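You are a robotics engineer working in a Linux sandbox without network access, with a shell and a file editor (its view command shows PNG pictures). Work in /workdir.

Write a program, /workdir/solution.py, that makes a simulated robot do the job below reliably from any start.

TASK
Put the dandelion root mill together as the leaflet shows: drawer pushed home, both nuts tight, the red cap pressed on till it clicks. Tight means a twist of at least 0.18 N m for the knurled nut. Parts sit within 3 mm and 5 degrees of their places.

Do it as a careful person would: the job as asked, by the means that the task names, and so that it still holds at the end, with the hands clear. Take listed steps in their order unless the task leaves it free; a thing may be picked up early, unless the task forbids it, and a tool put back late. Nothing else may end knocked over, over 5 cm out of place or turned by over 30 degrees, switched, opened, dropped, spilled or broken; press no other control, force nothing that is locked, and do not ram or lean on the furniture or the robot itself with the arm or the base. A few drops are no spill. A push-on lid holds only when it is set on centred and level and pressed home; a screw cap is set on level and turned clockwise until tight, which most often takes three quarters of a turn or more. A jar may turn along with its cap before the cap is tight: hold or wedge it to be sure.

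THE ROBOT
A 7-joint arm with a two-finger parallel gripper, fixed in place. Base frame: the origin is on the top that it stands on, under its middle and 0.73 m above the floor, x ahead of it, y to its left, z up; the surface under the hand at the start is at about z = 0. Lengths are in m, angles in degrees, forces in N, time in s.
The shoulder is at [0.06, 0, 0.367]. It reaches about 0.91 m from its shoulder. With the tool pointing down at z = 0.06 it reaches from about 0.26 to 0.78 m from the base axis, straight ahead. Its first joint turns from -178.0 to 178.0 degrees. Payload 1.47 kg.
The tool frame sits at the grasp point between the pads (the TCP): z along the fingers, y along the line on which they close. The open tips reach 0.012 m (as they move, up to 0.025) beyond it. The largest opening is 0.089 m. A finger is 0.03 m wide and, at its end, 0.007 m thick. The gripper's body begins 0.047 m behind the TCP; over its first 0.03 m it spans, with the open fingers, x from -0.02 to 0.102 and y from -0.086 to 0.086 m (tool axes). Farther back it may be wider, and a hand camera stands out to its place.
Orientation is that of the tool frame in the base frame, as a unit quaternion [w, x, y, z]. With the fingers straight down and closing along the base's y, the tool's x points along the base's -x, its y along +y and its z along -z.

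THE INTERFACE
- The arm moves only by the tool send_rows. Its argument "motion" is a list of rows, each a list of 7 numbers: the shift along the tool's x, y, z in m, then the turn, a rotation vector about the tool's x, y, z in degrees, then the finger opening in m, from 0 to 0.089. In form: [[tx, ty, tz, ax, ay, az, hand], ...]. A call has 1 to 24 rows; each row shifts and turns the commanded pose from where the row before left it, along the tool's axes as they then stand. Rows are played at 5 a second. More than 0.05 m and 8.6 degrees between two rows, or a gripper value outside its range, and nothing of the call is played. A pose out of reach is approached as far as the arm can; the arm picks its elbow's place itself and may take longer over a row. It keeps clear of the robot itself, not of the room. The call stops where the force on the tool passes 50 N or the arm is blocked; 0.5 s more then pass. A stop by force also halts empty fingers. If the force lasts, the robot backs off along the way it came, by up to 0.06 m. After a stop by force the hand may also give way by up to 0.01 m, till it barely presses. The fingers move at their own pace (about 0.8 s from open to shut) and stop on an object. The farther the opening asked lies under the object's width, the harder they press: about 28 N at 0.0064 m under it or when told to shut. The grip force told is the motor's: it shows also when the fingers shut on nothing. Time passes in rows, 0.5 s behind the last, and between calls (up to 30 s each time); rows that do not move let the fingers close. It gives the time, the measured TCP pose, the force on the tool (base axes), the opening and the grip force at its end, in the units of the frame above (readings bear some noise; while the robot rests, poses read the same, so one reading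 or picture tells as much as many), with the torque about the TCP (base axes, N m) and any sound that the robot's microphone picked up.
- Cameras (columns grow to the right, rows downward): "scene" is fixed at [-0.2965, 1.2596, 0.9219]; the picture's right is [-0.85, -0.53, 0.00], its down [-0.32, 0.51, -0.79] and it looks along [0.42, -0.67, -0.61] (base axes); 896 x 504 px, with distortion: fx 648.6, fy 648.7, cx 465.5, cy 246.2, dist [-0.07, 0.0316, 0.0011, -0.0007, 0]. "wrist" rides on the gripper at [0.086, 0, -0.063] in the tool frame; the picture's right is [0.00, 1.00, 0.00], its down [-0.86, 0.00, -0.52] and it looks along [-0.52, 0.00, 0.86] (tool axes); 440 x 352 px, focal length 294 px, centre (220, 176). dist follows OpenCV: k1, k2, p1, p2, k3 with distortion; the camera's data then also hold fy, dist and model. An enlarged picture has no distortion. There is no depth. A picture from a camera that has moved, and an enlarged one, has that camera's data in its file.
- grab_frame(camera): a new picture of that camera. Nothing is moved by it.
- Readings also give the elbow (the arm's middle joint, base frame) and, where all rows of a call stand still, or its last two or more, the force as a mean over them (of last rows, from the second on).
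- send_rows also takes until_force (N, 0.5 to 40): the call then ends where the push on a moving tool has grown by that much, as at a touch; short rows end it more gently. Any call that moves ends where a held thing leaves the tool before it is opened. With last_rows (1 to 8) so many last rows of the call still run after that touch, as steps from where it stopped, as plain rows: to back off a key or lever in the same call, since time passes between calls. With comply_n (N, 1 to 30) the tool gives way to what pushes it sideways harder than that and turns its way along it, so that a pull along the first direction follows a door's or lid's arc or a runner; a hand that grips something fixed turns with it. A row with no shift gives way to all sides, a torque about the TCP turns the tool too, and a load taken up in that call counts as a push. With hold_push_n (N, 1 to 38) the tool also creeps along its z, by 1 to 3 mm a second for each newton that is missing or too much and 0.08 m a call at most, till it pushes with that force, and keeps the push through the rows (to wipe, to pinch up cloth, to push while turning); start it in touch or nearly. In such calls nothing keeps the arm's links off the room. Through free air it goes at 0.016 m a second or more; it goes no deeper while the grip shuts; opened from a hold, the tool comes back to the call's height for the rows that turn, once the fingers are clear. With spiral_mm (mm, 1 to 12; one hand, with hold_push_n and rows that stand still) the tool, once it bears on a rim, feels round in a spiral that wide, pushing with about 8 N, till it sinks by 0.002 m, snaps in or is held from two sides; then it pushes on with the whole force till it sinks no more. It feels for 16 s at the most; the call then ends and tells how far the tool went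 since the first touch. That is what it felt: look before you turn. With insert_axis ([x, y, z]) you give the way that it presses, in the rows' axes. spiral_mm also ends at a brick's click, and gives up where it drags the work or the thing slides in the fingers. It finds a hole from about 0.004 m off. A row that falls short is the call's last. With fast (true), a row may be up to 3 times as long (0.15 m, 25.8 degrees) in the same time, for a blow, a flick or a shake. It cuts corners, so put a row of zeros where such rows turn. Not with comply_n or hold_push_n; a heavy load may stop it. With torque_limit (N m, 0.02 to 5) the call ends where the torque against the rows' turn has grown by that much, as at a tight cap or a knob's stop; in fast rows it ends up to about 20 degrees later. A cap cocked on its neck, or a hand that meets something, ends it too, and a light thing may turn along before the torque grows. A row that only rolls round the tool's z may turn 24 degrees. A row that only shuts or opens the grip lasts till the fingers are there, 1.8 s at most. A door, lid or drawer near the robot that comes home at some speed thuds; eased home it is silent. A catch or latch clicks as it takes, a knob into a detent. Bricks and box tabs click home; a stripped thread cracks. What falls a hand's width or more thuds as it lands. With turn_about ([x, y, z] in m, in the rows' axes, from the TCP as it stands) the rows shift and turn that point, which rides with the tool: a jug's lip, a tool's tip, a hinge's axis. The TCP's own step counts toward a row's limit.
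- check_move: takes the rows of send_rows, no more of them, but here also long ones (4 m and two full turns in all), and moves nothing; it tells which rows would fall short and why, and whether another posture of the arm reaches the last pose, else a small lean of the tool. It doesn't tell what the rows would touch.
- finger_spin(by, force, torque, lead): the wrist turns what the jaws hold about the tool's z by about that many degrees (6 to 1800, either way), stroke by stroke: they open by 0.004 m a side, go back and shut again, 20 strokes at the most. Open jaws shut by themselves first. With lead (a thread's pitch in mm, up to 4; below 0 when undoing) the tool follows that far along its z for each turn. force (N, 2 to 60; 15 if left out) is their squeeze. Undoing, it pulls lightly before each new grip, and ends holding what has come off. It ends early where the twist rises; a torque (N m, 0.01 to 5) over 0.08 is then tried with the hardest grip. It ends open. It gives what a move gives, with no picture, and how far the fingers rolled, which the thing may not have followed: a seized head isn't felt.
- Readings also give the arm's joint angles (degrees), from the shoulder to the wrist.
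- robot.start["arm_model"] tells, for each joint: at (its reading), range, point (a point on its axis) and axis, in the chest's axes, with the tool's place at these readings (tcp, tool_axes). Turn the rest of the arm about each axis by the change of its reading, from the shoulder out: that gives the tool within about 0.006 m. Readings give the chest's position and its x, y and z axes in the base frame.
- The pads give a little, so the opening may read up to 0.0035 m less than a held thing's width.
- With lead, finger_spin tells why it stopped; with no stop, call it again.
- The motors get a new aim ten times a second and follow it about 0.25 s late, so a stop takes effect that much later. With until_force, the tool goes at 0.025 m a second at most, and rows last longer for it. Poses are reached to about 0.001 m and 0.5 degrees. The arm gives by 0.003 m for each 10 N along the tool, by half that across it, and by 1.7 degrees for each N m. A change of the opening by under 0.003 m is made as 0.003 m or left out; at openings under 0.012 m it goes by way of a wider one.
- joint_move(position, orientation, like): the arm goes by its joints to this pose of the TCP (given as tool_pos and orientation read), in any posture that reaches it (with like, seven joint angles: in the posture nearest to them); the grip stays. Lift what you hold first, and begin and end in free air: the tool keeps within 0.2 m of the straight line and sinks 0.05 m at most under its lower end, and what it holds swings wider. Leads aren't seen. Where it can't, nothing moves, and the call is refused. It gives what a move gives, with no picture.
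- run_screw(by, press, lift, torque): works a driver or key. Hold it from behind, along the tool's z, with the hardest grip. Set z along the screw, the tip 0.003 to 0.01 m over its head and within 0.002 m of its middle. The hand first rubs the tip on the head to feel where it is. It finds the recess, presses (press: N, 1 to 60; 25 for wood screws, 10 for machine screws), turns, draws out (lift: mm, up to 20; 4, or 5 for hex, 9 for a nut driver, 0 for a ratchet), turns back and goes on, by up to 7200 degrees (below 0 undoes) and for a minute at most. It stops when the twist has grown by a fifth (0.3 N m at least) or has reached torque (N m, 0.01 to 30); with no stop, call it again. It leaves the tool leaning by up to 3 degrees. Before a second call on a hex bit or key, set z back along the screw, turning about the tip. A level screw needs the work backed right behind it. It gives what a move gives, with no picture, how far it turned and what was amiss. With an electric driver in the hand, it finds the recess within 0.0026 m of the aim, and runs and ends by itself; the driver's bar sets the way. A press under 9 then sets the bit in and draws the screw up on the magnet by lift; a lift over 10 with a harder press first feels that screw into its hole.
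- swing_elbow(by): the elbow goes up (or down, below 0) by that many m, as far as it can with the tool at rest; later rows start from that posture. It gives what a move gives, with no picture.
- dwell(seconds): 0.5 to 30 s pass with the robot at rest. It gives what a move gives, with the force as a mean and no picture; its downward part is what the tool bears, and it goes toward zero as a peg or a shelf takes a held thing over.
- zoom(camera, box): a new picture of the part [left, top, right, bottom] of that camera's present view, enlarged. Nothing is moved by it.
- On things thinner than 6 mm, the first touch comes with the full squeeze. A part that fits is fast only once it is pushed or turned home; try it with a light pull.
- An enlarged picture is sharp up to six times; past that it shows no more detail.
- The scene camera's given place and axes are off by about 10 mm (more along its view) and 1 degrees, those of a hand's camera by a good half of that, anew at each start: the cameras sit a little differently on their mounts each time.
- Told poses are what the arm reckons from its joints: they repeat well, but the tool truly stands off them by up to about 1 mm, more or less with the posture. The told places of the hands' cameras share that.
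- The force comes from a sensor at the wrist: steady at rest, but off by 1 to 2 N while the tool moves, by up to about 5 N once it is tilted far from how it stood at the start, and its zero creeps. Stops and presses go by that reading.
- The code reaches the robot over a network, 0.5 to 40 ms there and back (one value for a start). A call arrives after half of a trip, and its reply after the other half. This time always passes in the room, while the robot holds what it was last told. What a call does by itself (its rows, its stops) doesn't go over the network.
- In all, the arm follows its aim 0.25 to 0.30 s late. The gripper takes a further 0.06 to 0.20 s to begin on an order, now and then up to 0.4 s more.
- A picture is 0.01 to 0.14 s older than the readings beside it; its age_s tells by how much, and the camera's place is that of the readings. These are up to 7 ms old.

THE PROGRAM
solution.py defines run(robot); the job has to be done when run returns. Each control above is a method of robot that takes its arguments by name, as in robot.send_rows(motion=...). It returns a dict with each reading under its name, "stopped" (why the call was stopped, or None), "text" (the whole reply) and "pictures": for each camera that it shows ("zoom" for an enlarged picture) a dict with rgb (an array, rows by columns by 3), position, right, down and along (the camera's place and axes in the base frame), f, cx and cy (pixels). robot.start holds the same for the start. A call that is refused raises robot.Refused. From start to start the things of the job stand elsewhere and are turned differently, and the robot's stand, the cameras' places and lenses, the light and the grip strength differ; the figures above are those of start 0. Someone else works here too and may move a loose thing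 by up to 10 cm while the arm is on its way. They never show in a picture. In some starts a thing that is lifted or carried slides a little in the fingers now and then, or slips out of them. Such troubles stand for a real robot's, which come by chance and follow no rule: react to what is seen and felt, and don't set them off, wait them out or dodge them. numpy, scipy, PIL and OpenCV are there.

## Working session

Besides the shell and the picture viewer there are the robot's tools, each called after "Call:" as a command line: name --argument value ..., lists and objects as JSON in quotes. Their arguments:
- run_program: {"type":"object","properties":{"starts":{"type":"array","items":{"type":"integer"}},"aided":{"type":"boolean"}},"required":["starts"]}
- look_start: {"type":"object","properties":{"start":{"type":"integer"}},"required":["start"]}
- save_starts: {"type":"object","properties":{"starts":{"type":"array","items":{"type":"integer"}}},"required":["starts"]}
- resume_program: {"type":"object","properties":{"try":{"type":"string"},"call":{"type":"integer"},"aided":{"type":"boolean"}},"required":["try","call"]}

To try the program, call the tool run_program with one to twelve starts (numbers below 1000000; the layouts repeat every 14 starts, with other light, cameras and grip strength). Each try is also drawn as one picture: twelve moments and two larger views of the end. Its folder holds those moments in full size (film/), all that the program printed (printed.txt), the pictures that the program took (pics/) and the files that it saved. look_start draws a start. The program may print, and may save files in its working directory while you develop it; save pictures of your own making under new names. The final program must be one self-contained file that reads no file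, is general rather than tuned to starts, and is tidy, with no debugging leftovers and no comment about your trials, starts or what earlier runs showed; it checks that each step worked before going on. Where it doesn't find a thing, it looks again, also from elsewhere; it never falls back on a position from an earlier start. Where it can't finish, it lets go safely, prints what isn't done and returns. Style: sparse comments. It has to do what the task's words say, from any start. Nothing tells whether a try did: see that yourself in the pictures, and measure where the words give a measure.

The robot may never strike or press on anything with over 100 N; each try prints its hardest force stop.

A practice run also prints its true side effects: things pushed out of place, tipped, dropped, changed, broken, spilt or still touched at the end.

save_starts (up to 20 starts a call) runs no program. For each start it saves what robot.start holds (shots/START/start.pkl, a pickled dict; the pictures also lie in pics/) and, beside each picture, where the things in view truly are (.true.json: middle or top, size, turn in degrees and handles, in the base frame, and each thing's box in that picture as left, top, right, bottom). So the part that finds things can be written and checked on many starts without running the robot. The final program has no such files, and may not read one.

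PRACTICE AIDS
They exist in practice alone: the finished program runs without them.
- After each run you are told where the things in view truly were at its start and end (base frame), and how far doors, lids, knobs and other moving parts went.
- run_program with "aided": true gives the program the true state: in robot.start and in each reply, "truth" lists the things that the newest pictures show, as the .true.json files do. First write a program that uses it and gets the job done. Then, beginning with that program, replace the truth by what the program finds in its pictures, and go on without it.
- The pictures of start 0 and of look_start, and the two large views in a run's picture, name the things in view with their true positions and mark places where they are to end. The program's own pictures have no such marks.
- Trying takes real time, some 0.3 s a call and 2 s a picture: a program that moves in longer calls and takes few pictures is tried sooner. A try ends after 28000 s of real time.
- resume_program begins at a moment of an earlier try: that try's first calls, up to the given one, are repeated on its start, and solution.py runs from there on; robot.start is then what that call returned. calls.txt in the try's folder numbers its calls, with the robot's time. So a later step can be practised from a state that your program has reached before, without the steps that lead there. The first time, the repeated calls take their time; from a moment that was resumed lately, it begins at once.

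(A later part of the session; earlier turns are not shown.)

```bash
cd /workdir && cat src/e_bench.py src/f_hands.py
```

```text
# ---------------------------------------------------------------- seeing and moving about the bench

class Trouble(Exception):
    """A step went wrong in a way that another try may mend."""

    weight = 1


class Lost(Trouble):
    """A thing wasn't found anywhere."""

    weight = 3


class Thing:
    """One thing on the bench. One that stands in a holder, its `base`, is found by that and goes where it goes."""

    def __init__(self, kind):
        self.kind, self.place, self.base, self.rider = kind, None, self, None
        self.fitted, self.misses, self.near = False, 0, None

    @property
    def model(self):
        return EMPTY_HOLDER if self.kind is HOLDER and self.rider is None else self.kind.model

    @property
    def pose(self):
        if self.base is self:
            return self.place
        return None if self.base.pose is None else raised(self.base.pose, 12)

    @pose.setter
    def pose(self, pose):
        self.place = pose

    @property
    def middle(self):
        return apply(self.pose, self.model.middle)

    @property
    def kinds(self):
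        """The ways it may stand or lie: any, once it has been lost."""
        part = self.kind.part
        return [self.kind] if self.near is None else [kind for kind in (part, *part.falls) if kind.paint]

    def lose(self, near):
        self.pose, self.near, self.fitted = None, near * (1, 1, 0), False

    def leave_base(self):
        if self.base is not self:
            self.place, self.base.rider = self.pose, None
            self.base = self


class Bench:
    """What is known of the bench, and how the hand looks at it and gets about it."""

    def __init__(self, robot):
        self.robot, self.arm = robot, Arm(robot)
        self.mount = np.eye(4)
        self.sensor = View(robot.start["pictures"]["wrist"], self.mount)
        self.lens = inverse(self.arm.pose) @ self.sensor.told
        self.fixtures = [(STAND, np.eye(4))]
        self.mill = Thing(MILL)
        self.things, self.loose = [self.mill], []
        self.held, self.hold, self.width = None, None, 0.0
        self.colour = None

    def bodies(self, but=()):
        """The models and poses of all things whose place is known."""
        return [(t.model, t.pose) for t in self.things if t.pose is not None and t not in but]

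    def surroundings(self, but=()):
        """What may hide something from the camera: the other things, with the held one where it hangs."""
        hanging = [] if self.held is None or self.held in but else [(self.held.model, self.arm.pose @ self.hold)]
        return self.fixtures + self.bodies([*but, self.held]) + hanging

    def picture(self, model=None, pose=None, margin=0.0):
        """A picture from the hand's camera, enlarged about what shows of a model where one is given."""
        screens = [(finger_screen(round(self.arm.gap)), self.arm.pose)]
        self.sensor.told, self.sensor.screens = self.arm.pose @ self.lens, screens
        points = [] if model is None else apply(pose, model.cloud)[self.sensor.shows(apply(pose, model.cloud))]
        if len(points) < 5:
            return View(self.robot.grab_frame(camera="wrist")["pictures"]["wrist"], self.mount, screens)
        pixels, size = self.sensor.project(points), self.sensor.size
        span = np.ptp(pixels, axis=0) + 2 * margin * self.sensor.f / np.linalg.norm(points.mean(0) - self.sensor.eye)
        half = size / 2 * np.clip((span / size).max(), 1 / 6, 0.99)
        centre = np.clip((pixels.min(0) + pixels.max(0)) / 2, half, size - half)
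        window = [float(v) for v in (*(centre - half), *(centre + half))]
        return View(self.robot.zoom(camera="wrist", box=window)["pictures"]["zoom"], self.mount, screens)

    def mosaic(self):
        """The hand camera's whole view at twice the size, joined from four enlarged pictures."""
        w, h = (float(v) for v in self.sensor.size / 2)
        tiles = [[self.robot.zoom(camera="wrist", box=[x, y, x + w, y + h])["pictures"]["zoom"] for x in (0, w)] for y in (0, h)]
        whole = dict(tiles[0][0], rgb=np.vstack([np.hstack([tile["rgb"] for tile in row]) for row in tiles]))
        return View(whole, self.mount, [(finger_screen(round(self.arm.gap)), self.arm.pose)])

    def room(self, tool, gap, but=(), hold=None):
        """The least distance from the hand, and from what it holds, to anything above the bench."""
        moving = [(hand(round(gap)), tool)]
        if hold is not None:
            moving.append((hold[0].model, tool @ hold[1]))
            but = [*but, hold[0]]
        return min(clearance(*m, *o) for m in moving for o in self.fixtures + self.bodies(but))

    def route(self, stops):
        """A path through the stops, lifted over everything in between, and whether it is free and within reach."""
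        arm, gap = self.arm, round(max(self.arm.gap, self.arm.opening))
        hold = None if self.held is None else (self.held, self.hold)
        lowest = hand(gap).cloud if hold is None else np.vstack([hand(gap).cloud, apply(self.hold, self.held.model.cloud)])
        tall = [t.pose[:2, 3] for t in self.things if t.kind is SPINDLE and t.pose is not None and not t.fitted and t is not self.held]
        path, lifts = stops[:1] + [pose for ends in zip(stops, stops[1:]) for pose in arm.arc(*ends)], []
        for pose in path:
            floor = 150 if hold is None or any(np.linalg.norm(pose[:2, 3] - p) < 190 for p in tall) else 60
            lift = max(0.0, floor - apply(pose, lowest)[:, 2].min())
            while lift < 330 and self.room(raised(pose, lift), gap, hold=hold) < 14:
                lift += 15
            lifts.append(lift)
        heights = [pose[2, 3] + lift for pose, lift in zip(path, lifts)]
        path = [raised(pose, max(heights[max(0, k - 1):k + 2]) - pose[2, 3]) for k, pose in enumerate(path)]
        return path + stops[-1:], max(lifts) < 330 and all(arm.chain.solve(pose) is not None for pose in path[1:])

    def go(self, goal):
        arm = self.arm
        inner = [arm.drawn_in(arm.aim), arm.drawn_in(goal)]
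        for by_way_of in ([], inner[1:], inner[:1], inner):
            path, free = self.route([arm.aim, *by_way_of, goal])
            if free:
                break
        if not arm.follow(path):
            raise Trouble(f"the arm didn't get where it was sent ({arm.stopped or 'out of reach'})")

    def straighten(self, limit=25):
        """Brings the elbow back up where it has wandered to one side."""
        arm = self.arm
        if abs(arm.joints[2]) > limit:
            high = arm.drawn_in(arm.aim)
            arm.follow(self.route([arm.aim, frame(high[:3, 3], arm.aim[:3, :3])])[0] if arm.aim[2, 3] < 300 else [])
            arm.swing(high)

    def travel(self, goal):
        """Goes up, across and down to a pose, and comes to rest there."""
        self.straighten(60)
        self.go(goal)
        self.arm.lift_elbow()
        self.arm.rest()

    def viewpoints(self, point, distances, pitches, sides=range(0, 360, 15)):
        """Free, reachable tool poses with the point in the middle of the picture; the handiest come first."""
        bearing, roll = self.arm.chain.bearing(point), self.arm.chain.roll(self.arm.aim)
        sides = sorted(sides, key=lambda side: abs(wrap(bearing - side) - roll))
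        for distance in distances:
            for pitch in pitches:
                for side in sides:
                    tool = tool_down((0, 0, 0), side, pitch)
                    tool = shifted(tool, point - apply(tool @ self.lens, (0, 0, distance)))
                    if self.arm.chain.solve(tool) is not None and self.room(tool, self.arm.opening) > 25:
                        yield tool

    def look_at(self, point, distances, pitches, sides=range(0, 360, 15)):
        """Takes the camera to face a point; tells whether there was a way to."""
        tool = next(self.viewpoints(np.asarray(point, float), distances, pitches, sides), None)
        if tool is not None:
            self.travel(tool)
        return tool is not None

    def sight_mill(self):
        """The mill and the leaflet as the fixed camera shows them; the arm moves aside if it hides them."""
        for bearing in (None, 0, 70, -70):
            if bearing is not None:
                self.arm.swing(tool_down(self.arm.chain.hub + heading(bearing) * 300 + UP * 420, bearing))
            scene = View(self.robot.grab_frame(camera="scene")["pictures"]["scene"])
            mill, share = find_mill(scene, (350, 0), 650)
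            leaflet = find_leaflet(scene, mill[:3, 3]) if share > 0.55 else None
            if leaflet is not None:
                return upright(mill), upright(leaflet)
        raise Trouble("the mill's base and its leaflet weren't found")

    def locate_mill(self):
        """Measures the mill from several sides, and so learns how the hand's camera sits on its mount."""
        self.mill.pose, leaflet = self.sight_mill()
        offset = inverse(self.mill.pose) @ leaflet
        self.place_leaflet(leaflet)
        self.straighten()
        top, yaws = apply(self.mill.pose, (0, 0, 70)), [yaw_of(self.mill.pose) + k for k in (-3, 0, 3)]
        bearing, way = self.arm.chain.bearing(top), np.sign(self.arm.joints[6])
        looks = [(115, 270, -25), (60, 230, 15), (0, 300, -20), (-50, 230, 15), (-110, 260, -10),
                 (-80, 300, 0), (-20, 260, 0), (30, 300, -10), (90, 260, 0)]
        sightings = []
        for roll, distance, pitch in looks:
            if len(sightings) < 5 and self.look_at(top, (distance, 330, 400), (pitch, 0),
                                                   [bearing - way * roll + k for k in (0, -15, 15)]):
                view = self.picture()
                pose, share = find_mill(view, top, 150, yaws)
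                if share > 0.6 and abs(wrap(yaw_of(pose) - yaws[1])) < 8:
                    sightings.append((view, pose))
        if len(sightings) < 3:
            raise Trouble("the mill's base couldn't be measured")
        self.mill.pose, _ = fit_mount(upright(sightings[0][1]), sightings, self.mount)
        self.place_leaflet(upright(self.mill.pose @ offset))

    def place_leaflet(self, pose):
        self.leaflet = pose
        self.fixtures[1:3] = [(BEHIND_LEAFLET, pose), (WALL, pose)]

    def plans(self, spots, distances):
        """Pictures of the bench from above these places."""
        plans = []
        for spot in spots:
            if self.look_at(spot, distances, (-25, -15, 0, 15)):
                self.arm.fingers(0)
                view = self.mosaic()
                plans.append(Plan(view, view.eye, 420))
        if self.colour is None and plans:
            self.colour = np.median([np.median(p.view.image[:450], (0, 1)) for p in plans], 0)
        return plans

    def identify(self, thing, plans, others):
        """The best match for a thing in these plans: its merit, pose and kind."""
        found = [(*best, kind) for kind in thing.kinds for best in sightings_of(kind, plans, self.colour, others)[:1]]
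        return max(found, key=itemgetter(0), default=(0.0, None, thing.kind))

    def spot(self, things, plans, least):
        """Gives each of these things the best place that the pictures show for it; returns those not found."""
        for thing in things:
            thing.pose = None
        for thing in things:
            merit, pose, kind = self.identify(thing, plans, self.fixtures + self.bodies())
            if merit > least:
                thing.pose, thing.kind = pose, kind
        return [thing for thing in things if thing.pose is None]

    def find(self, things, near=None):
        """Looks for things, first round a place where one is given, then over the bench and beyond."""
        rounds = [] if near is None else [([near], (330, 380)), ([near + heading(a) * 130 for a in (0, 120, 240)], (330, 380))]
        for spots in ([(-230, -150), (-230, 90), (30, 40), (30, -190), (290, -120)],
                      [(330, -260), (120, -330), (-130, -300), (-380, -60), (-360, 140), (-80, 170), (260, 20), (440, -80)]):
            rounds.append((apply(self.mill.pose, [(*spot, 0) for spot in spots]), (430, 380, 480)))
        plans = []
        for spots, distances in rounds:
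            plans += self.plans(spots, distances)
            things = self.spot(things, plans, 0.52)
            if not things:
                return
        self.spot(things, plans, 0.38)


# ---------------------------------------------------------------- taking things up and setting them down

HOVER, SLACK = 80.0, 14.0


class Handling(Bench):
    """Takes things up, keeps track of how they sit in the fingers, and puts them aside."""

    def grasp_pose(self, pose, grip, side, pitch):
        """The tool's pose on a thing; when it is pitched, the fingers' low corner takes the tips' place."""
        side += yaw_of(pose)
        tips = apply(pose, grip.point) + heading(side) * (grip.offset - pitch / 4) + UP * 15 * abs(np.sin(np.radians(pitch)))
        return tool_down(tips, side, pitch) @ at(z=-tip_depth(grip.width))

    def clear_way(self, thing, tool, width):
        """The hand's room on its way in to a pose, where the arm can follow that way."""
        way = [tool @ at(z=-back) for back in (0, HOVER / 2, HOVER)]
        if any(self.arm.chain.solve(pose) is None for pose in way[::2]):
            return -1.0
        return min(self.room(pose, width + SLACK, [thing, thing.base]) for pose in way)

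    def best_grasp(self, thing, grips, pitches=None, suits=lambda hold, grip: True):
        """The handiest free way to grip a thing, as grip, side and pitch."""
        def effort(option):
            roll = self.arm.chain.roll(self.grasp_pose(thing.pose, *option))
            return 4 * abs(option[2]) + 0.2 * abs(wrap(roll - 50 * thing.misses)) + max(0, abs(roll) - 90) + 10 * grips.index(option[0])

        best = (3.0, None)
        for option in sorted(((g, side, pitch) for g in grips for side in g.sides for pitch in pitches or g.pitches), key=effort):
            tool, width = self.grasp_pose(thing.pose, *option), option[0].width
            room = self.clear_way(thing, tool, width)
            if room > best[0] and clearance(hand(round(width + SLACK)), tool, thing.model, thing.pose) > 0.5:
                if suits(inverse(tool) @ thing.pose, option[0]):
                    best = (room, option)
            if best[0] > 12:
                break
        return best[1]

    def inspect(self, thing):
        """Measures a thing from close by; tells whether it is about where it was thought to be."""
        view = self.picture(thing.model, thing.pose, 16)
        others = self.surroundings([thing, thing.rider])
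        merit, pose, kind = self.identify(thing, [Plan(view, thing.middle, thing.model.radius + 40)], others)
        if merit < 0.45:
            return False
        pose = max((fit(kind.model, pose @ at(*off), [view], 1.5, FLAT, others) for off in crosswise(4)), key=SHARE)[0]
        if kind is thing.kind:
            middle = kind.model.middle * (kind.period == 180)
            turned = wrap(yaw_of(pose) - yaw_of(thing.pose), kind.period) if kind.period else 0.0
            pose = at(*apply(pose, middle), yaw_of(thing.pose) + turned) @ frame(-middle)
        thing.pose, thing.kind = pose, kind
        return True

    def locate(self, thing):
        if thing.pose is None:
            self.find([thing.base], thing.base.near)
        if thing.pose is None:
            raise Lost(f"the {thing.kind.name} wasn't found")

    def take(self, thing, option):
        """Grips a thing and lifts it, unless a close look shows it otherwise than thought; tells whether it did."""
        kind, before = thing.kind, thing.pose
        self.travel(self.grasp_pose(before, *option) @ at(z=-HOVER))
        self.arm.fingers(max(option[0].width + SLACK, 60))
        if before[2, 3] < 30 and not self.inspect(thing.base):
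            thing.misses += 1
            thing.base.lose(thing.middle)
            return False
        if thing.kind is not kind or apart(before, thing.pose) > 8 or abs(wrap(yaw_of(thing.pose) - yaw_of(before))) > 8:
            return False
        self.close_on(thing, self.grasp_pose(thing.pose, *option), option[0])
        self.lift()
        return True

    def close_on(self, thing, tool, grip):
        arm = self.arm
        arm.fingers(grip.width + SLACK)
        above = thing.kind.height - grip.point[2] + 8
        reached = arm.move(tool @ at(z=-max(above, 30)), step=15) and arm.move(tool, step=2.5, until_force=5)
        if reached or apart(arm.pose, tool) < 2.5:
            arm.fingers(grip.width - 8)
            if -5 < arm.gap - grip.width < 3:
                self.held, self.hold, self.width = thing, inverse(arm.pose) @ thing.pose, grip.width
                self.hold[1, 3] = (inverse(tool) @ thing.pose)[1, 3]
                return thing.leave_base()
            arm.fingers(grip.width + SLACK)
        arm.move(arm.aim @ at(z=-HOVER), step=15)
        thing.misses += 1
        raise Trouble(f"the {thing.kind.name} wasn't gripped")

    def holding(self):
        return self.held is not None and self.arm.gap > max(self.width - 6, 1.5)

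    def lift(self):
        """Raises the held thing a little, and draws it out sideways if it lies under the robot's stand."""
        arm, thing = self.arm, self.held
        start = raised(arm.aim, 25 if thing.kind is SPINDLE else 8)
        out = unit((thing.middle - np.clip(thing.middle, (-100, -100, 0), (100, 180, 0))) * (1, 1, 0))
        for way in range(0, 100, 10):
            end = shifted(start, out * way)
            if all(clearance(thing.model, raised(end, up) @ self.hold, STAND, np.eye(4)) > 8 for up in (20, 45, 70)):
                break
        if not arm.follow([start, end], step=6):
            raise Trouble(f"the {thing.kind.name} didn't come up ({arm.stopped})")

    def check_hold(self):
        """Measures how the held thing sits in the fingers, where it may have slid or turned; tells whether it was made out."""
        thing, tool = self.held, self.arm.pose
        if not self.holding():
            raise Trouble(f"the {thing.kind.name} slipped out of the fingers")
        pose, others = tool @ self.hold, self.surroundings([thing])
        view = self.picture(thing.model, pose, 12)
        pinch = tool @ at(z=tip_depth(self.width) - 6)

        def fitted(guess, slide, turn, reach, spreads):
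            moved = pinch @ frame(slide, (0, turn, 0)) @ inverse(pinch)
            return fit(thing.model, moved @ guess, [view], reach, spreads, others, pinch)

        best, share = max((fitted(pose, (x, y, 0), 0, 2, (2, 2, 0.3, 0.3, 0.7, 1))
                           for x, y in crosswise(1.8) + [(-4, 0), (4, 0)]), key=SHARE)
        if share < 0.85:
            slides = [(0, 0, z) for z in range(0, 37 if thing.kind is SPINDLE else 13, 4)] + [(-5, 0, 3), (5, 0, 3)]
            slid = [fitted(best, slide, turn, 3, (4, 1, 4, 0.5, 8, 0.5)) for slide in slides for turn in (0, -8, 8)]
            loose, loose_share = max(slid, key=SHARE)
            if loose_share > share + 0.1:
                best, share = loose, loose_share
        if share > 0.5:
            self.hold = inverse(tool) @ best
        return share > 0.5

    def let_go(self, back=HOVER):
        """Opens the fingers a little and draws them off the thing."""
        arm, thing = self.arm, self.held
        thing.pose = arm.pose @ self.hold
        self.held = None
        arm.fingers(self.width + 9)
        arm.move(arm.aim @ at(z=-back), step=12)
        arm.rest()

    def free_spots(self, thing):
        """Poses on the bench in front of the mill, away from other things, with the nearest to the thing first."""
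        chain, middle, kind = self.arm.chain, thing.model.middle * (1, 1, 0), thing.kind
        places = apply(self.mill.pose, [(x, y, 0) for x in range(-270, 331, 30) for y in range(-280, 61, 30)])
        places = [p for p in places if 290 < np.linalg.norm(p - chain.hub) < 600]
        keep_off = self.fixtures + self.bodies([thing]) + [(DRAWER_WAY, self.mill.pose)] * (not self.drawer.fitted)
        next_sides = [grip.sides[0] for grip in (*kind.rightings, *kind.grips)] if kind is not kind.part and kind.period else []
        for margin in (45, 25):
            for place in sorted(places, key=lambda p: np.linalg.norm(p - thing.middle)):
                for yaw in range(0, 360, 30):
                    pose = at(*place[:2], 0, chain.bearing(place) + yaw) @ frame(-middle)
                    if abs(chain.roll(pose @ inverse(self.hold))) < 110 and all(abs(wrap(yaw + side)) < 100 for side in next_sides):
                        if min(clearance(thing.model, pose, *other) for other in keep_off) > margin:
                            yield pose
                        break

    def set_down(self, tool):
        """Lowers the held thing from just above a pose till it touches, and lets go unless that came too soon."""
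        arm = self.arm
        if arm.move(raised(tool, 6), step=4, until_force=4):
            arm.move(raised(tool, -4), step=1, until_force=3)
        if arm.pose[2, 3] - tool[2, 3] > 12:
            self.fixtures.append((UNKNOWN, at(*apply(arm.pose @ self.hold, self.held.model.middle)[:2])))
            raise Trouble(f"something lies where the {self.held.kind.name} was to go")
        self.let_go()

    def put_aside(self):
        """Sets the held thing down on a free spot within easy reach."""
        thing = self.held
        for pose in self.free_spots(thing):
            if self.clear_way(thing, pose @ inverse(self.hold), self.width) > 12:
                self.travel(raised(pose, 30) @ inverse(self.hold))
                self.check_hold()
                self.set_down(pose @ inverse(self.hold))
                thing.pose = upright(thing.pose)
                return
        raise Trouble(f"there is no free spot for the {thing.kind.name}")

    def stand_up(self, grip):
        """Turns the held, fallen thing past its tipping point and lets it settle on a free spot."""
        thing, chain = self.held, self.arm.chain
        turned = tool_down((0, 0, 0), 0) @ frame(turn=grip.turn)
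        body, tips = apply(turned @ self.hold, thing.model.cloud), apply(turned, hand(round(self.width + 9)).cloud)
        turned = shifted(turned, -body.mean(0) * (1, 1, 0) - UP * min(body[:, 2].min(), tips[:, 2].min() - 1.5))
        for pose in self.free_spots(thing):
            place = apply(pose, thing.model.middle) * (1, 1, 0)
            for side in (0, -20, 20, -40, 40):
                tool = at(*place, chain.bearing(place) + side) @ turned
                if self.clear_way(thing, tool, self.width) > 20 and chain.solve(raised(tool, 70)) is not None:
                    self.travel(raised(tool, 25))
                    self.set_down(tool)
                    return thing.lose(place)
        raise Trouble(f"there is no room to stand the {thing.kind.name} up")

    def shift(self, thing, hemmed_in=False):
        """Moves a thing to a free spot, with a leaning hand if need be; where that has no room, its neighbour goes first."""
        for _ in range(5):
            self.locate(thing)
            option = self.best_grasp(thing, thing.kind.spare_grips + thing.kind.grips, LEANS) if thing.base is thing else None
            if option is not None and self.take(thing, option):
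                return self.put_aside()
            if option is None:
                movable = [t for t in self.loose if t is not thing and t.pose is not None and t.kind.grips and not t.fitted]
                gaps = [clearance(thing.model, thing.pose, t.model, t.pose) for t in movable]
                if hemmed_in or min(gaps, default=FAR) > 50:
                    break
                return self.shift(movable[int(np.argmin(gaps))], True)
        raise Trouble(f"the {thing.kind.name} can't be reached")
```

```bash
cd /workdir && cat src/g_mill.py tmp/log.py
```

```text
# ---------------------------------------------------------------- the job

SPINDLE_SEAT, NUT_SEAT, PLAY, TIGHT, TRIES = 66.0, 136.0, 2.8, 0.28, 6
DROOP = frame((0, 0, 0.7), (0, 4, 0))


class Assembly(Handling):
    """The leaflet's steps. Seats are poses in the mill's frame."""

    def __init__(self, robot):
        super().__init__(robot)
        self.drawer, self.holder, self.hopper, self.bridge = Thing(DRAWER), Thing(HOLDER), Thing(HOPPER), Thing(BRIDGE)
        self.crank, self.burr, self.nuts = Thing(CRANK), Thing(BURR), [Thing(NUT), Thing(NUT)]
        self.collar, self.cap, self.spindle = Thing(COLLAR), Thing(CAP), Thing(SPINDLE)
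        self.loose = [self.drawer, self.holder, self.hopper, self.bridge, self.crank, self.burr, *self.nuts, self.collar, self.cap]
        self.things += self.loose + [self.spindle]
        self.spindle.base, self.holder.rider = self.holder, self.spindle
        self.nut_tools, self.tip, self.clicks_before_cap = {}, at(z=SPINDLE_SEAT), 0
        self.todo = [
            ("finding the mill", self.locate_mill),
            ("finding the parts", self.survey),
            ("the drawer in its slot", self.slide_drawer_in),
            ("the drawer pushed home", self.push_drawer_home),
            ("the ring burr", lambda: self.stack(self.burr, at(z=SOCKET), 8)),
            ("the spindle", lambda: self.stack(self.spindle, at(z=SPINDLE_SEAT), 29)),
            ("the hopper", lambda: self.stack(self.hopper, at(z=DECK), 100, 5)),
            ("the bridge", self.fit_bridge),
            ("the left nut", lambda: self.start_nut(self.nuts[0], -STUD_X)),
            ("the left nut run down", lambda: self.run_down(self.nuts[0])),
            ("the right nut", lambda: self.start_nut(self.nuts[1], STUD_X)),
            ("both nuts tight", self.tighten_nuts),
            ("the collar", lambda: self.stack(self.collar, at(z=148), 39)),
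            ("the crank", self.fit_crank),
            ("the cap", lambda: self.stack(self.cap, at(z=179.5), 7.5)),
            ("the cap pressed on", self.press_cap),
            ("the crank in line with the bridge", self.aim_crank)]

    def survey(self):
        self.find([thing for thing in self.loose if not thing.fitted and (thing.kind is not HOLDER or thing.rider)])

    def seatings(self, thing, hold, width, seat, rise):
        """The turns of a seat, given in the base frame, that the hand can serve with this hold; the handiest come first."""
        def effort(pose):
            tool = pose @ inverse(hold)
            room = min(self.room(raised(tool, up), width + 9, [thing]) for up in (0, rise / 2, rise))
            reached = all(self.arm.chain.solve(raised(tool, up)) is not None for up in (0, rise))
            return abs(self.arm.chain.roll(tool)) + 6 * max(0, 12 - room) if reached and room > 0.5 else np.inf

        rolled = thing is self.spindle and thing.near is not None
        poses = [seat @ at(yaw=yaw) for yaw in range(0, 360, 15 if rolled else thing.kind.part.period or 15)]
        rated = sorted(((effort(pose), k) for k, pose in enumerate(poses)))
        return [poses[k] for cost, k in rated if cost < np.inf]

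    def fetch(self, thing, seat, rise):
        """Takes a thing up, after standing it up or moving it if need be; gives the seat as turned to suit the grip."""
        def suits(hold, grip):
            return not thing.kind.period or self.seatings(thing, hold @ thing.kind.rest, grip.width, self.mill.pose @ seat, rise)

        for _ in range(12):
            if self.held is thing:
                break
            self.locate(thing)
            kind = thing.kind
            option = self.best_grasp(thing, kind.grips, suits=suits) or self.best_grasp(thing, kind.rightings)
            if option is None:
                self.shift(thing)
            elif self.take(thing, option) and kind.rightings:
                self.stand_up(option[0])
        if self.held is not thing:
            raise Trouble(f"the {thing.kind.name} couldn't be taken up")
        rest = thing.kind.rest
        self.hold, thing.pose, thing.kind = self.hold @ rest, thing.pose @ rest, thing.kind.part
        seats = self.seatings(thing, self.hold, self.width, self.mill.pose @ seat, rise)
        if not seats:
            raise Trouble(f"the {thing.kind.name} can't reach its seat in this grip")
        return inverse(self.mill.pose) @ seats[0]

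    def line_up(self, thing, seat, rise):
        """Brings a thing over its seat; gives the seat's pose as the camera shows it from there."""
        seat = self.fetch(thing, seat, rise)
        self.travel(self.mill.pose @ raised(seat, rise) @ inverse(self.hold))
        if not self.check_hold():
            raise Trouble(f"the {thing.kind.name} couldn't be made out in the fingers")
        mill = self.measure_mill()
        pose = mill @ seat
        if thing in (self.collar, self.crank, self.cap):
            tip = self.measure_tip(mill)
            pose = at(*tip[:2, 3], pose[2, 3], yaw_of(pose) + wrap(yaw_of(tip) - yaw_of(pose), 90) * (thing is self.crank))
        if self.room(pose @ inverse(self.hold), self.width + 9, [thing]) < 0:
            raise Trouble(f"the {thing.kind.name} has slid in the fingers")
        return pose

    def measure_mill(self):
        """The mill's pose as the camera shows it from here, which takes out the arm's own errors."""
        others = self.surroundings([self.mill])
        mill, share = fit(IRONWORK, self.mill.pose, [self.picture()], 2.5, (3, 3, 1, FIXED, FIXED, 1), others)
        return mill if share > 0.4 else self.mill.pose

    def measure_tip(self, mill):
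        """Where the spindle's tip stands and how its square is turned; where it is hidden, as it was last seen."""
        pose, others = mill @ self.tip, self.surroundings([self.spindle])
        view = self.picture(SPINDLE_TIP, pose, 8)
        if Trace(view, SPINDLE_TIP, pose, others).share < 0.7:
            return pose
        tip, share = max((fit(SPINDLE_TIP, pose @ at(*off, 0, yaw), [view], 2, (2, 2, FIXED, FIXED, FIXED, 10), others)
                          for yaw in (0, -22, 22, 45) for off in crosswise(1.5)), key=SHARE)
        if share > 0.6:
            self.tip = inverse(mill) @ tip
        return mill @ self.tip

    def height_over(self, seat):
        return (inverse(seat) @ self.arm.pose @ self.hold)[2, 3]

    def ease(self, zero):
        """Gives way to what pushes the hand."""
        self.arm.dwell()
        push = self.arm.force - zero
        if np.linalg.norm(push) > 2:
            self.arm.move(shifted(self.arm.aim, push * (0.15, 0.15, 0.25)))

    def lower(self, seat, entry, tolerance=3):
        """Lowers the held thing onto its seat, feeling round for the hole wherever it catches on a rim."""
        arm, thing = self.arm, self.held
        arm.move(raised(seat, entry + 4) @ inverse(self.hold), step=4, until_force=5)
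        arm.rest()
        zero = arm.force
        for force in (4, 8, 8, 8, 8, 8):
            height = self.height_over(seat)
            arm.move(raised(arm.aim, -height - 1.5), step=1.2, until_force=force)
            if self.height_over(seat) > max(tolerance, height - 1.5):
                self.check_hold()
                if np.linalg.norm((inverse(seat) @ arm.pose @ self.hold)[:2, 3]) > 4:
                    break
                if self.height_over(seat) > tolerance:
                    arm.feel_round()
            self.ease(zero)
            if self.height_over(seat) < tolerance and self.holding():
                return
        arm.move(raised(arm.aim, entry + 10 - self.height_over(seat)), step=4, until_force=15)
        raise Trouble(f"the {thing.kind.name} didn't go down on its seat")

    def measure(self, thing, pose, spreads):
        """A fitted thing's pose in close pictures, or None. Looks from elsewhere while it seems to be off its seat."""
        top, side, seen = apply(pose, thing.model.middle), azimuth(self.arm.pose[:3, 0]), None
        for turn in (None, 70, -70):
            if turn is not None and not self.look_at(top, (200, 260), (0, -15), [side + turn + k for k in (0, -20, 20)]):
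                continue
            view, others = self.picture(thing.model, pose, 10), self.surroundings([thing])
            fitted, share = max((fit(thing.model, raised(pose, up), [view], 2.5, spreads, others) for up in (0, -2.5, 2.5, 6)),
                                key=SHARE)
            if share > 0.5:
                seen = fitted
                if apart(seen, pose) < PLAY:
                    break
        return seen

    def confirm(self, thing, pose):
        """Checks in a picture that a thing sits on its seat."""
        seen = self.measure(thing, pose, (1, 1, 1.5, 1, 1.5, 3))
        if seen is None or apart(seen, pose) > PLAY:
            thing.lose(pose[:3, 3])
            thing.pose = seen
            raise Trouble(f"the {thing.kind.name} isn't on its seat")
        thing.pose, thing.fitted = pose, True

    def stack(self, thing, seat, entry, short=0.0):
        """Sets a thing on a seat that it starts to pass onto at the height `entry` over it."""
        pose = self.line_up(thing, raised(seat, short), entry + 20)
        self.lower(pose, entry)
        self.let_go()
        self.confirm(thing, raised(pose, -short))

    def slide_drawer_in(self):
        """Enters the drawer on a slope, which takes it over low things that lie before the mill."""
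        arm, drawer = self.arm, self.drawer
        way = [frame((0, y, 15.2 - 0.123 * (y + 52)), (-7, 0, 0)) for y in (-152, -130, -111)] + [at(0, -88, FOOT + 3)]
        for thing in self.loose[1:]:
            if thing.pose is not None and min(clearance(drawer.model, self.mill.pose @ p, thing.model, thing.pose) for p in way) < 3:
                self.shift(thing)
        mill = self.line_up(drawer, way[0], 40) @ inverse(way[0])
        poses = [mill @ pose @ inverse(self.hold) for pose in way]
        if not (arm.move(poses[0], step=4, until_force=5) and arm.follow(poses[1:], step=2.5, turn=1.5, until_force=6)):
            arm.move(poses[0], step=8)
            raise Trouble("the drawer caught on its way in")
        arm.move(raised(poses[-1], -4), step=1, until_force=3)
        self.let_go()
        drawer.fitted = True

    def push_drawer_home(self):
        arm, drawer = self.arm, self.drawer
        home = self.mill.pose @ at(0, -50, FOOT)
        inward = home[:3, 1]
        arm.fingers(0)
        for side, reach in ((-90, 15), (0, 7), (180, 7)):
            end = home @ tool_down((0, -27 - reach, 15), side) @ at(z=-tip_depth(0))
            start = shifted(end, -55 * inward)
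            if all(arm.chain.solve(pose) is not None and self.room(pose, 0, [drawer]) > 3 for pose in (start, end)):
                break
        self.travel(raised(start, 30))
        if not arm.move(start, step=4, until_force=5):
            raise Trouble("something lies before the drawer")
        zero = arm.force
        arm.move(shifted(end, -6 * inward), step=4, until_force=25)
        for force in (15, 38):
            arm.dwell()
            arm.move(shifted(end, force / 2 * inward), step=1, until_force=float(np.clip(force - (zero - arm.force) @ inward, 2, 40)))
            arm.dwell()
            if (end - arm.pose)[:3, 3] @ inward < 1.8:
                break
        arm.follow([shifted(end, -15 * inward), raised(shifted(end, -35 * inward), 70)], step=12)
        seen = self.measure(drawer, home, (1, 5, 0.3, 0.3, 0.3, 2))
        if seen is None or apart(seen, home) > PLAY:
            raise Trouble("the drawer isn't home")
        drawer.pose = home

    def fit_bridge(self):
        """Draws the bridge against its studs, away from the crank's side: the crank's weight leans the spindle the other way."""
        pose = self.line_up(self.bridge, at(z=128), 79)
        self.lower(pose, 59)
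        self.arm.move(shifted(self.arm.aim, -3 * self.mill.pose[:3, 0]), step=0.4, until_force=5)
        self.let_go()
        self.confirm(self.bridge, shifted(pose, -0.7 * self.mill.pose[:3, 0]))

    def start_nut(self, nut, x):
        """Sets a nut on its stud and gives it the first turns."""
        arm = self.arm
        pose = self.line_up(nut, at(x, 0, NUT_SEAT), 35)
        if 180 - lean_of(self.hold) > 2 or abs(self.hold[0, 3]) > 3.5:
            raise Trouble("the nut has slid in the fingers")
        self.lower(pose, STUD_TOP - NUT_SEAT, 10)
        self.held = None
        arm.spin(720, TIGHT)
        nut.pose, nut.fitted, self.nut_tools[nut] = pose, True, arm.pose
        if self.nut_height(nut) is None and self.measure(nut, raised(pose, 4), (0.3, 0.3, 5, FIXED, FIXED, FIXED)) is None:
            nut.lose(pose[:3, 3])
            raise Trouble("the nut isn't on its stud")

    def nut_height(self, nut):
        """How far a nut stands over its seat, or None where it isn't seen on its stud."""
        seat = self.measure_mill() @ inverse(self.mill.pose) @ nut.pose
        view, others = self.picture(nut.model, raised(seat, 3), 10), self.surroundings([nut])
        seen, share = max((fit(nut.model, raised(seat, up), [view], 2, (0.3, 0.3, 5, FIXED, FIXED, FIXED), others)
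                           for up in (0, 2, 4, 6, 8)), key=SHARE)
        return seen[2, 3] - seat[2, 3] if share > 0.5 else None

    def turn_nut(self, nut, by):
        """Goes back to a nut if need be and turns it; tells whether it came tight."""
        arm, tool = self.arm, self.nut_tools[nut]
        if apart(arm.pose, tool) > 1:
            arm.fingers(38)
            self.travel(raised(tool, 25))
            if not arm.move(tool, step=3, until_force=5):
                raise Trouble("the fingers didn't get round the nut")
        tight = arm.spin(by, TIGHT)
        self.nut_tools[nut] = raised(arm.pose, max(0.0, NUT_SEAT + 29 - arm.pose[2, 3]))
        return tight

    def run_down(self, nut):
        """Leaves the first nut just short of the bridge: tightened alone it would lever the far end up."""
        for _ in range(8):
            height = self.nut_height(nut)
            if height is not None and height < 1.1:
                return
            if self.turn_nut(nut, 180 if height is None else 360 * min(height - 0.6, 2.4)):
                self.turn_nut(nut, -360)
        raise Trouble("the nut doesn't run down its stud")

    def tighten_nuts(self):
        for nut in (self.nuts[1], self.nuts[0], self.nuts[1]):
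            if not any(self.turn_nut(nut, 900) for _ in range(5)):
                raise Trouble("a nut doesn't come tight")
            height = self.nut_height(nut)
            if height is None or height > 2.5:
                self.turn_nut(nut, -360)
                raise Trouble("a nut binds above its seat")
        self.arm.move(raised(self.arm.aim, 60), step=15)

    def turn_crank(self):
        """Turns the held crank about the spindle till it points to the right, along the bridge."""
        pose = self.arm.aim @ self.hold
        turn = wrap(yaw_of(self.mill.pose) - yaw_of(self.arm.pose @ self.hold))
        self.arm.move(pose @ at(yaw=turn) @ inverse(self.hold), turn=2, torque_limit=0.6)

    def fit_crank(self):
        if self.held is None:
            self.look_at(apply(self.mill.pose @ self.tip, (0, 0, 105)), (170, 220), (0, -15))
            self.measure_tip(self.measure_mill())
        pose = self.line_up(self.crank, at(z=164), 43)
        self.lower(pose, 23)
        self.turn_crank()
        self.let_go()
        self.tip, self.clicks_before_cap = at(*self.tip[:3, 3]), self.arm.clicks
        self.confirm(self.crank, at(*pose[:3, 3], yaw_of(self.mill.pose)) @ DROOP)

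    def press_cap(self):
        """Presses the cap with the shut finger tips, ever harder and always straight down, till it clicks."""
        arm = self.arm
        tool = tool_down(apply(self.cap.pose, (0, 0, 17)), azimuth(arm.aim[:3, 0])) @ at(z=-tip_depth(0))
        if arm.clicks == self.clicks_before_cap:
            arm.fingers(0)
            self.travel(raised(tool, 15))
            zero = arm.force
            arm.move(raised(tool, -3), step=2, until_force=3)
            for _ in range(12):
                push = arm.force - zero
                if arm.clicks > self.clicks_before_cap or push[2] > 41:
                    break
                arm.move(shifted(arm.aim, 0.15 * push * (1, 1, 0) - 2.5 * UP))
            arm.follow([tool, raised(tool, 50)], step=10)
        if arm.clicks == self.clicks_before_cap:
            raise Trouble("the cap didn't click")

    def aim_crank(self):
        """Checks that the crank still points along the bridge, and turns it back where it doesn't."""
        crank = self.crank
        for _ in range(3):
            self.look_at(crank.middle, (230, 280), (-15, 0))
            view, others = self.picture(crank.model, crank.pose, 25), self.surroundings([crank])
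            seen, share = max((fit(crank.model, upright(crank.pose, 164) @ at(yaw=yaw) @ DROOP, [view], 3, (1, 1, 1, 1, 2, 10), others)
                               for yaw in range(-42, 43, 6)), key=SHARE)
            if share < 0.4:
                raise Trouble("the crank couldn't be made out")
            crank.pose = at(*crank.pose[:2, 3], 164, yaw_of(seen))
            if abs(wrap(yaw_of(seen) - yaw_of(self.mill.pose))) < 2:
                return
            option = self.best_grasp(crank, CRANK.grips)
            if option is not None:
                self.travel(self.grasp_pose(crank.pose, *option) @ at(z=-45))
                self.close_on(crank, self.grasp_pose(crank.pose, *option), option[0])
                self.turn_crank()
                self.let_go()
        raise Trouble("the crank doesn't stay in line")

    def recover(self):
        """Empties the hand after a step has gone wrong, and notes where a lost thing fell."""
        arm, thing = self.arm, self.held
        arm.rest()
        if thing is not None and not self.holding():
            self.held = None
            thing.lose(apply(arm.pose @ self.hold, thing.model.middle))
        elif thing is not None and thing.kind is not SPINDLE:
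            self.put_aside()
        self.straighten()

    def put_spindle_back(self):
        if self.held is self.spindle:
            for pose in self.seatings(self.spindle, self.hold, self.width, raised(self.holder.pose, 12), 30)[:1]:
                self.travel(raised(pose, 30) @ inverse(self.hold))
                self.check_hold()
                self.lower(pose, 8)
                self.let_go()

    def withdraw(self):
        self.arm.move(raised(self.arm.aim, max(0.0, 330 - self.arm.aim[2, 3])), step=20)

    def build(self):
        failures = 0
        while self.todo and failures < TRIES:
            try:
                if failures:
                    self.recover()
                self.todo[0][1]()
                del self.todo[0]
                failures = 0
            except Exception as trouble:
                failures += getattr(trouble, "weight", 1)
                print(f"{self.todo[0][0]}: {trouble}")
        for step in (self.recover, self.put_spindle_back) * bool(self.todo) + (self.withdraw,):
            with suppress(Trouble, self.robot.Refused):
                step()
        print("Not done: " + "; ".join(name for name, _ in self.todo) if self.todo else "The mill is put together.")


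def run(robot):
    Assembly(robot).build()


# ======== dev logging (not part of the final program)
import pickle as _pk, re as _re, traceback as _tb, time as _time, sys as _sys
np.set_printoptions(precision=1, suppress=True, linewidth=200)
_L = open('log.txt', 'w'); _PICS = []; _S = dict(n=0, A=None, pic=None)
def _log(*a):
    print(_re.sub(r'(?<=\S) +', ' ', ' '.join(map(str, (_S['n'], *a)))).replace('[ ', '[').replace(' ]', ']').replace('-0. ', '0 ').replace('-0.]', '0]').replace('0. ', '0 ').replace('0.]', '0]'), file=_L, flush=True)
_KNOWN = ('clock', 'tool_pos', 'orientation', 'ft_force', 'ft_torque', 'finger_gap', 'finger_force', 'joint angles', 'elbow', 'chest', 'joints allow', 'mean force', 'out of reach, approached as far as the arm can: row 1')
class _Spy:
    def __init__(s, r): s._r = r; s.start = r.start; s.Refused = r.Refused
    def __getattr__(s, name):
        f = getattr(s._r, name)
        def g(**k):
            _S['n'] += 1
            out = f(**k); A = _S['A']; _S['t'] = out.get('clock', _S.get('t'))
            if name in ('zoom', 'grab_frame'):
                _S['pic'] = _S['n']
                if out.get('truth'): _S['truth'] = out['truth']
                return out
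            extra = ' | '.join(l for l in out['text'].split('\n') if l.strip() and not l.startswith(_KNOWN))
            opts = {a: b for a, b in k.items() if a not in ('motion', 'position', 'orientation', 'like', 'seconds')}
            p = np.array(out['tool_pos']) * 1000
            if A is not None and A.mill.pose is not None: p = apply(inverse(A.mill.pose), p)
            for a, b in (('the force on the tool changed by as much as was asked', 'FORCE'), ("; the commanded pose now lies on the row's line, as far along as the tool got", '')):
                extra = extra.replace(a, b)
            F = np.array(out['ft_force'])
            if A is not None and A.mill.pose is not None: F = F @ A.mill.pose[:3, :3]
            extra = _re.sub(r'stopped in row \d+: FORCE', 'F!', extra); opts.pop('insert_axis', 0)
            if abs(out['joint angles'][2]) > 45 and name != 'dwell': _log('  elbow', name, np.array(out['joint angles']))
            opts = {a: round(b, 1) if isinstance(b, float) and b > 1 else b for a, b in opts.items() if a not in ('lead', 'force', 'torque')}
            extra = extra.replace('stopped: the twist at the wrist rose to the torque asked for', 'TIGHT').replace('stopped in row 1: it sank and bears again, or is held from two sides; the commanded pose is now the measured one', 'SANK').replace('the tool went since the first touch', 'went')
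            if name != 'swing_elbow' and (set(opts) - {'until_force', 'like'} or extra or np.linalg.norm(F) > 3.5):
                _log(f"  {name[:6]}{len(k.get('motion', '')) or ''} {','.join(f'{a[:5]}={b}' for a, b in opts.items())} m={p} F={F} Tz={out['ft_torque'][2]} g={out['finger_gap']*1000:.1f} {extra[:420]}")
            return out
        return g
def _d(a, b):
    d = inverse(a) @ b; return f"{d[:3,3]} {rotvec(d)}"
def _wrap(cls, name, after=None, say=1):
    f = getattr(cls, name)
    def g(self, *a, **k):
        names = [x.kind.name for x in a if isinstance(x, Thing)]
        if say and name in ('shift', 'put_aside', 'find', 'recover', 'stand_up'): _log(name, *names)
        st = dict(hold=self.hold, pose=a[0].pose if names else None)
        r = f(self, *a, **k)
        if after: after(self, a, r, st)
        return r
    setattr(cls, name, g)
_fit = fit
_BEST = {}
def fit(model, pose, views, reach=4.0, spreads=FLAT, others=(), about=None):
    r = _fit(model, pose, views, reach, spreads, others, about)
    f = _sys._getframe(1)
    while f.f_code.co_name in ('<genexpr>', '<listcomp>', 'fitted'): f = f.f_back
    who = f.f_code.co_name
    if who not in ('rate', 'find_mill', 'find_leaflet'):
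        A = _S['A']; key = _S['pic']
        if key not in _BEST or r[1] > _BEST[key]['share']:
            _BEST[key] = dict(n=key, who=who, pic=dict(views[0].picture), mount=views[0].mount.copy(), before=_BEST.get(key, dict(before=pose))['before'], after=r[0], share=r[1],
                          model=([k for k, v in globals().items() if v is model or getattr(v, 'model', None) is model] + [f'{k}.falls[{i}]' for k, v in globals().items() if isinstance(v, Kind) for i, f in enumerate(v.falls) if f.model is model])[:1], tool=A.arm.pose, gap=A.arm.gap)
    return r
def _last(): 
    b = _BEST.get(_S['pic']); return f"pic {b['n']} share {b['share']:.2f}" if b else f"pic {_S['pic']} nofit"
def _m(s, p):
    if p is None: return None
    d = inverse(s.mill.pose) @ p; return f"{d[:3,3]} yaw {yaw_of(d):.1f} lean {lean_of(d):.1f}"
for _n in ('stack', 'shift', 'put_aside', 'find', 'start_nut', 'run_down', 'tighten_nuts', 'fit_crank', 'set_cap', 'press_cap', 'aim_crank', 'slide_drawer_in', 'push_drawer_home', 'recover', 'stand_up'):
    if hasattr(Assembly, _n): _wrap(Assembly, _n, (lambda s, a, r, st: _log('    found', *[(t.kind.name, round(lean_of(t.kind.rest)), _m(s, t.pose)) for t in a[0] if len(a[0]) < 3 or t.pose is None])) if _n == 'find' else None)
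_wrap(Assembly, 'inspect', lambda s, a, r, st: _log('    inspect', r, _last(), _d(st['pose'], a[0].pose), f'FALL {lean_of(a[0].kind.rest):.0f}' if a[0].kind is not a[0].kind.part else ''), 0)
_wrap(Assembly, 'close_on', lambda s, a, r, st: _log('    grip', s.hold[:3, 3], 'gap', round(s.arm.gap, 1), 'q', s.arm.joints[[2, 6]]), 0)
_wrap(Assembly, 'check_hold', lambda s, a, r, st: _log('    hold', r, _last(), s.hold[:3, 3], 'turn', rotvec(s.hold @ inverse(st['hold'])), 'gap', round(s.arm.gap, 1), 'q', s.arm.joints[[2, 6]]), 0)
_wrap(Assembly, 'measure_mill', lambda s, a, r, st: _log('    mill', _last(), _m(s, r)) if _BEST[_S['pic']]['share'] < 0.6 or apart(r, s.mill.pose) > 0.8 else 0, 0)
_wrap(Assembly, 'measure_tip', lambda s, a, r, st: _log('    tip', _last(), _m(s, r)), 0)
_wrap(Assembly, 'measure', lambda s, a, r, st: _log('    seen', _last(), _m(s, r)), 0)
_wrap(Assembly, 'nut_height', lambda s, a, r, st: _log('    nut', _last(), r and round(r, 2)), 0)
_wrap(Assembly, 'lower', lambda s, a, r, st: _log('    lowered', _m(s, s.arm.pose @ s.hold)), 0)
_wrap(Assembly, 'locate_mill', lambda s, a, r, st: _log('    mill', s.mill.pose[:3, 3], round(yaw_of(s.mill.pose), 1), 'mount', s.mount[:3, 3], rotvec(s.mount)))
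_wrap(Assembly, 'mosaic', lambda s, a, r, st: _PICS.append(dict(n=_S['n'], pic=dict(r.picture), tool=s.arm.pose, gap=s.arm.gap)), 0)
_STATES = {}
def _state(A):
    ix = {id(t): k for k, t in enumerate(A.things)}; f = lambda t: None if t is None else ix[id(t)]
    return dict(left=len(A.todo), mount=A.mount.copy(), lens=A.lens, leaflet=getattr(A, 'leaflet', None), colour=A.colour, held=f(A.held), hold=A.hold, width=A.width,
                aim=A.arm.aim, opening=A.arm.opening, clicks=A.arm.clicks, tip=A.tip, cbc=A.clicks_before_cap, nut_tools={f(k): v for k, v in A.nut_tools.items()},
                things=[dict(place=t.place, base=f(t.base), rider=f(t.rider), fitted=t.fitted, misses=t.misses, near=t.near, fall=([t.kind.part] + t.kind.part.falls).index(t.kind)) for t in A.things],
                start={k: v for k, v in _S['start'].items() if k in ('arm_model', 'chest position')})
def _restore(A, s):
    g = lambda k: None if k is None else A.things[k]
    A.todo = A.todo[-s['left']:]; A.mount[:] = s['mount']; A.lens = s['lens']; A.colour = s['colour']; A.place_leaflet(s['leaflet'])
    A.held, A.hold, A.width = g(s['held']), s['hold'], s['width']; A.arm.aim, A.arm.opening, A.arm.clicks = s['aim'], s['opening'], s['clicks']
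    A.tip, A.clicks_before_cap = s['tip'], s['cbc']
    A.nut_tools = {g(k): v for k, v in s['nut_tools'].items()}
    for t, d in zip(A.things, s['things']):
        t.place, t.base, t.rider, t.fitted, t.misses, t.near = d['place'], g(d['base']), g(d['rider']), d['fitted'], d['misses'], d['near']
        t.kind = ([t.kind.part] + t.kind.part.falls)[d.get('fall', 0)]
def _marked(name, f):
    def g():
        _STATES[_S['n']] = _pk.loads(_pk.dumps(_state(_S['A']))); _log(f"== {name} (t={_S.get('t', 0):.0f} real={_time.time() - _S['t0']:.0f})")
        try: f()
        except Trouble: raise
        except Exception: _log(_tb.format_exc()); raise
    return g
_init = Assembly.__init__
def _i(self, robot):
    _init(self, robot); _S['A'] = self
    if _RESUME: _restore(self, _RESUME)
    self.todo = [(n, _marked(n, f)) for n, f in self.todo]
Assembly.__init__ = _i
def _t(self, *a):
    _log('TROUBLE', *a); Exception.__init__(self, *a)
Trouble.__init__ = _t
_run = run
_RESUME = None
def run(robot):
    _S['t0'] = _time.time(); spy = _Spy(robot)
    if _RESUME:
        spy.start = dict(robot.start, **_RESUME['start']); _S['n'] = _RESUME['n']
        if 'wrist' not in spy.start.get('pictures', {}): spy.start['pictures'] = spy.grab_frame(camera='wrist')['pictures']
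    _S['start'] = spy.start
    try:
        _run(spy)
    except Exception:
        _log(_tb.format_exc()); print(_tb.format_exc()[-600:])
    finally:
        A = _S['A']
        _pk.dump(dict(pics=list(_BEST.values()), mill=A.mill.pose, mount=A.mount, states=_STATES, extra=_PICS), open('log.pkl', 'wb'))
        _log('end t', _S.get('t'), 'real', round(_time.time() - _S['t0']))
```

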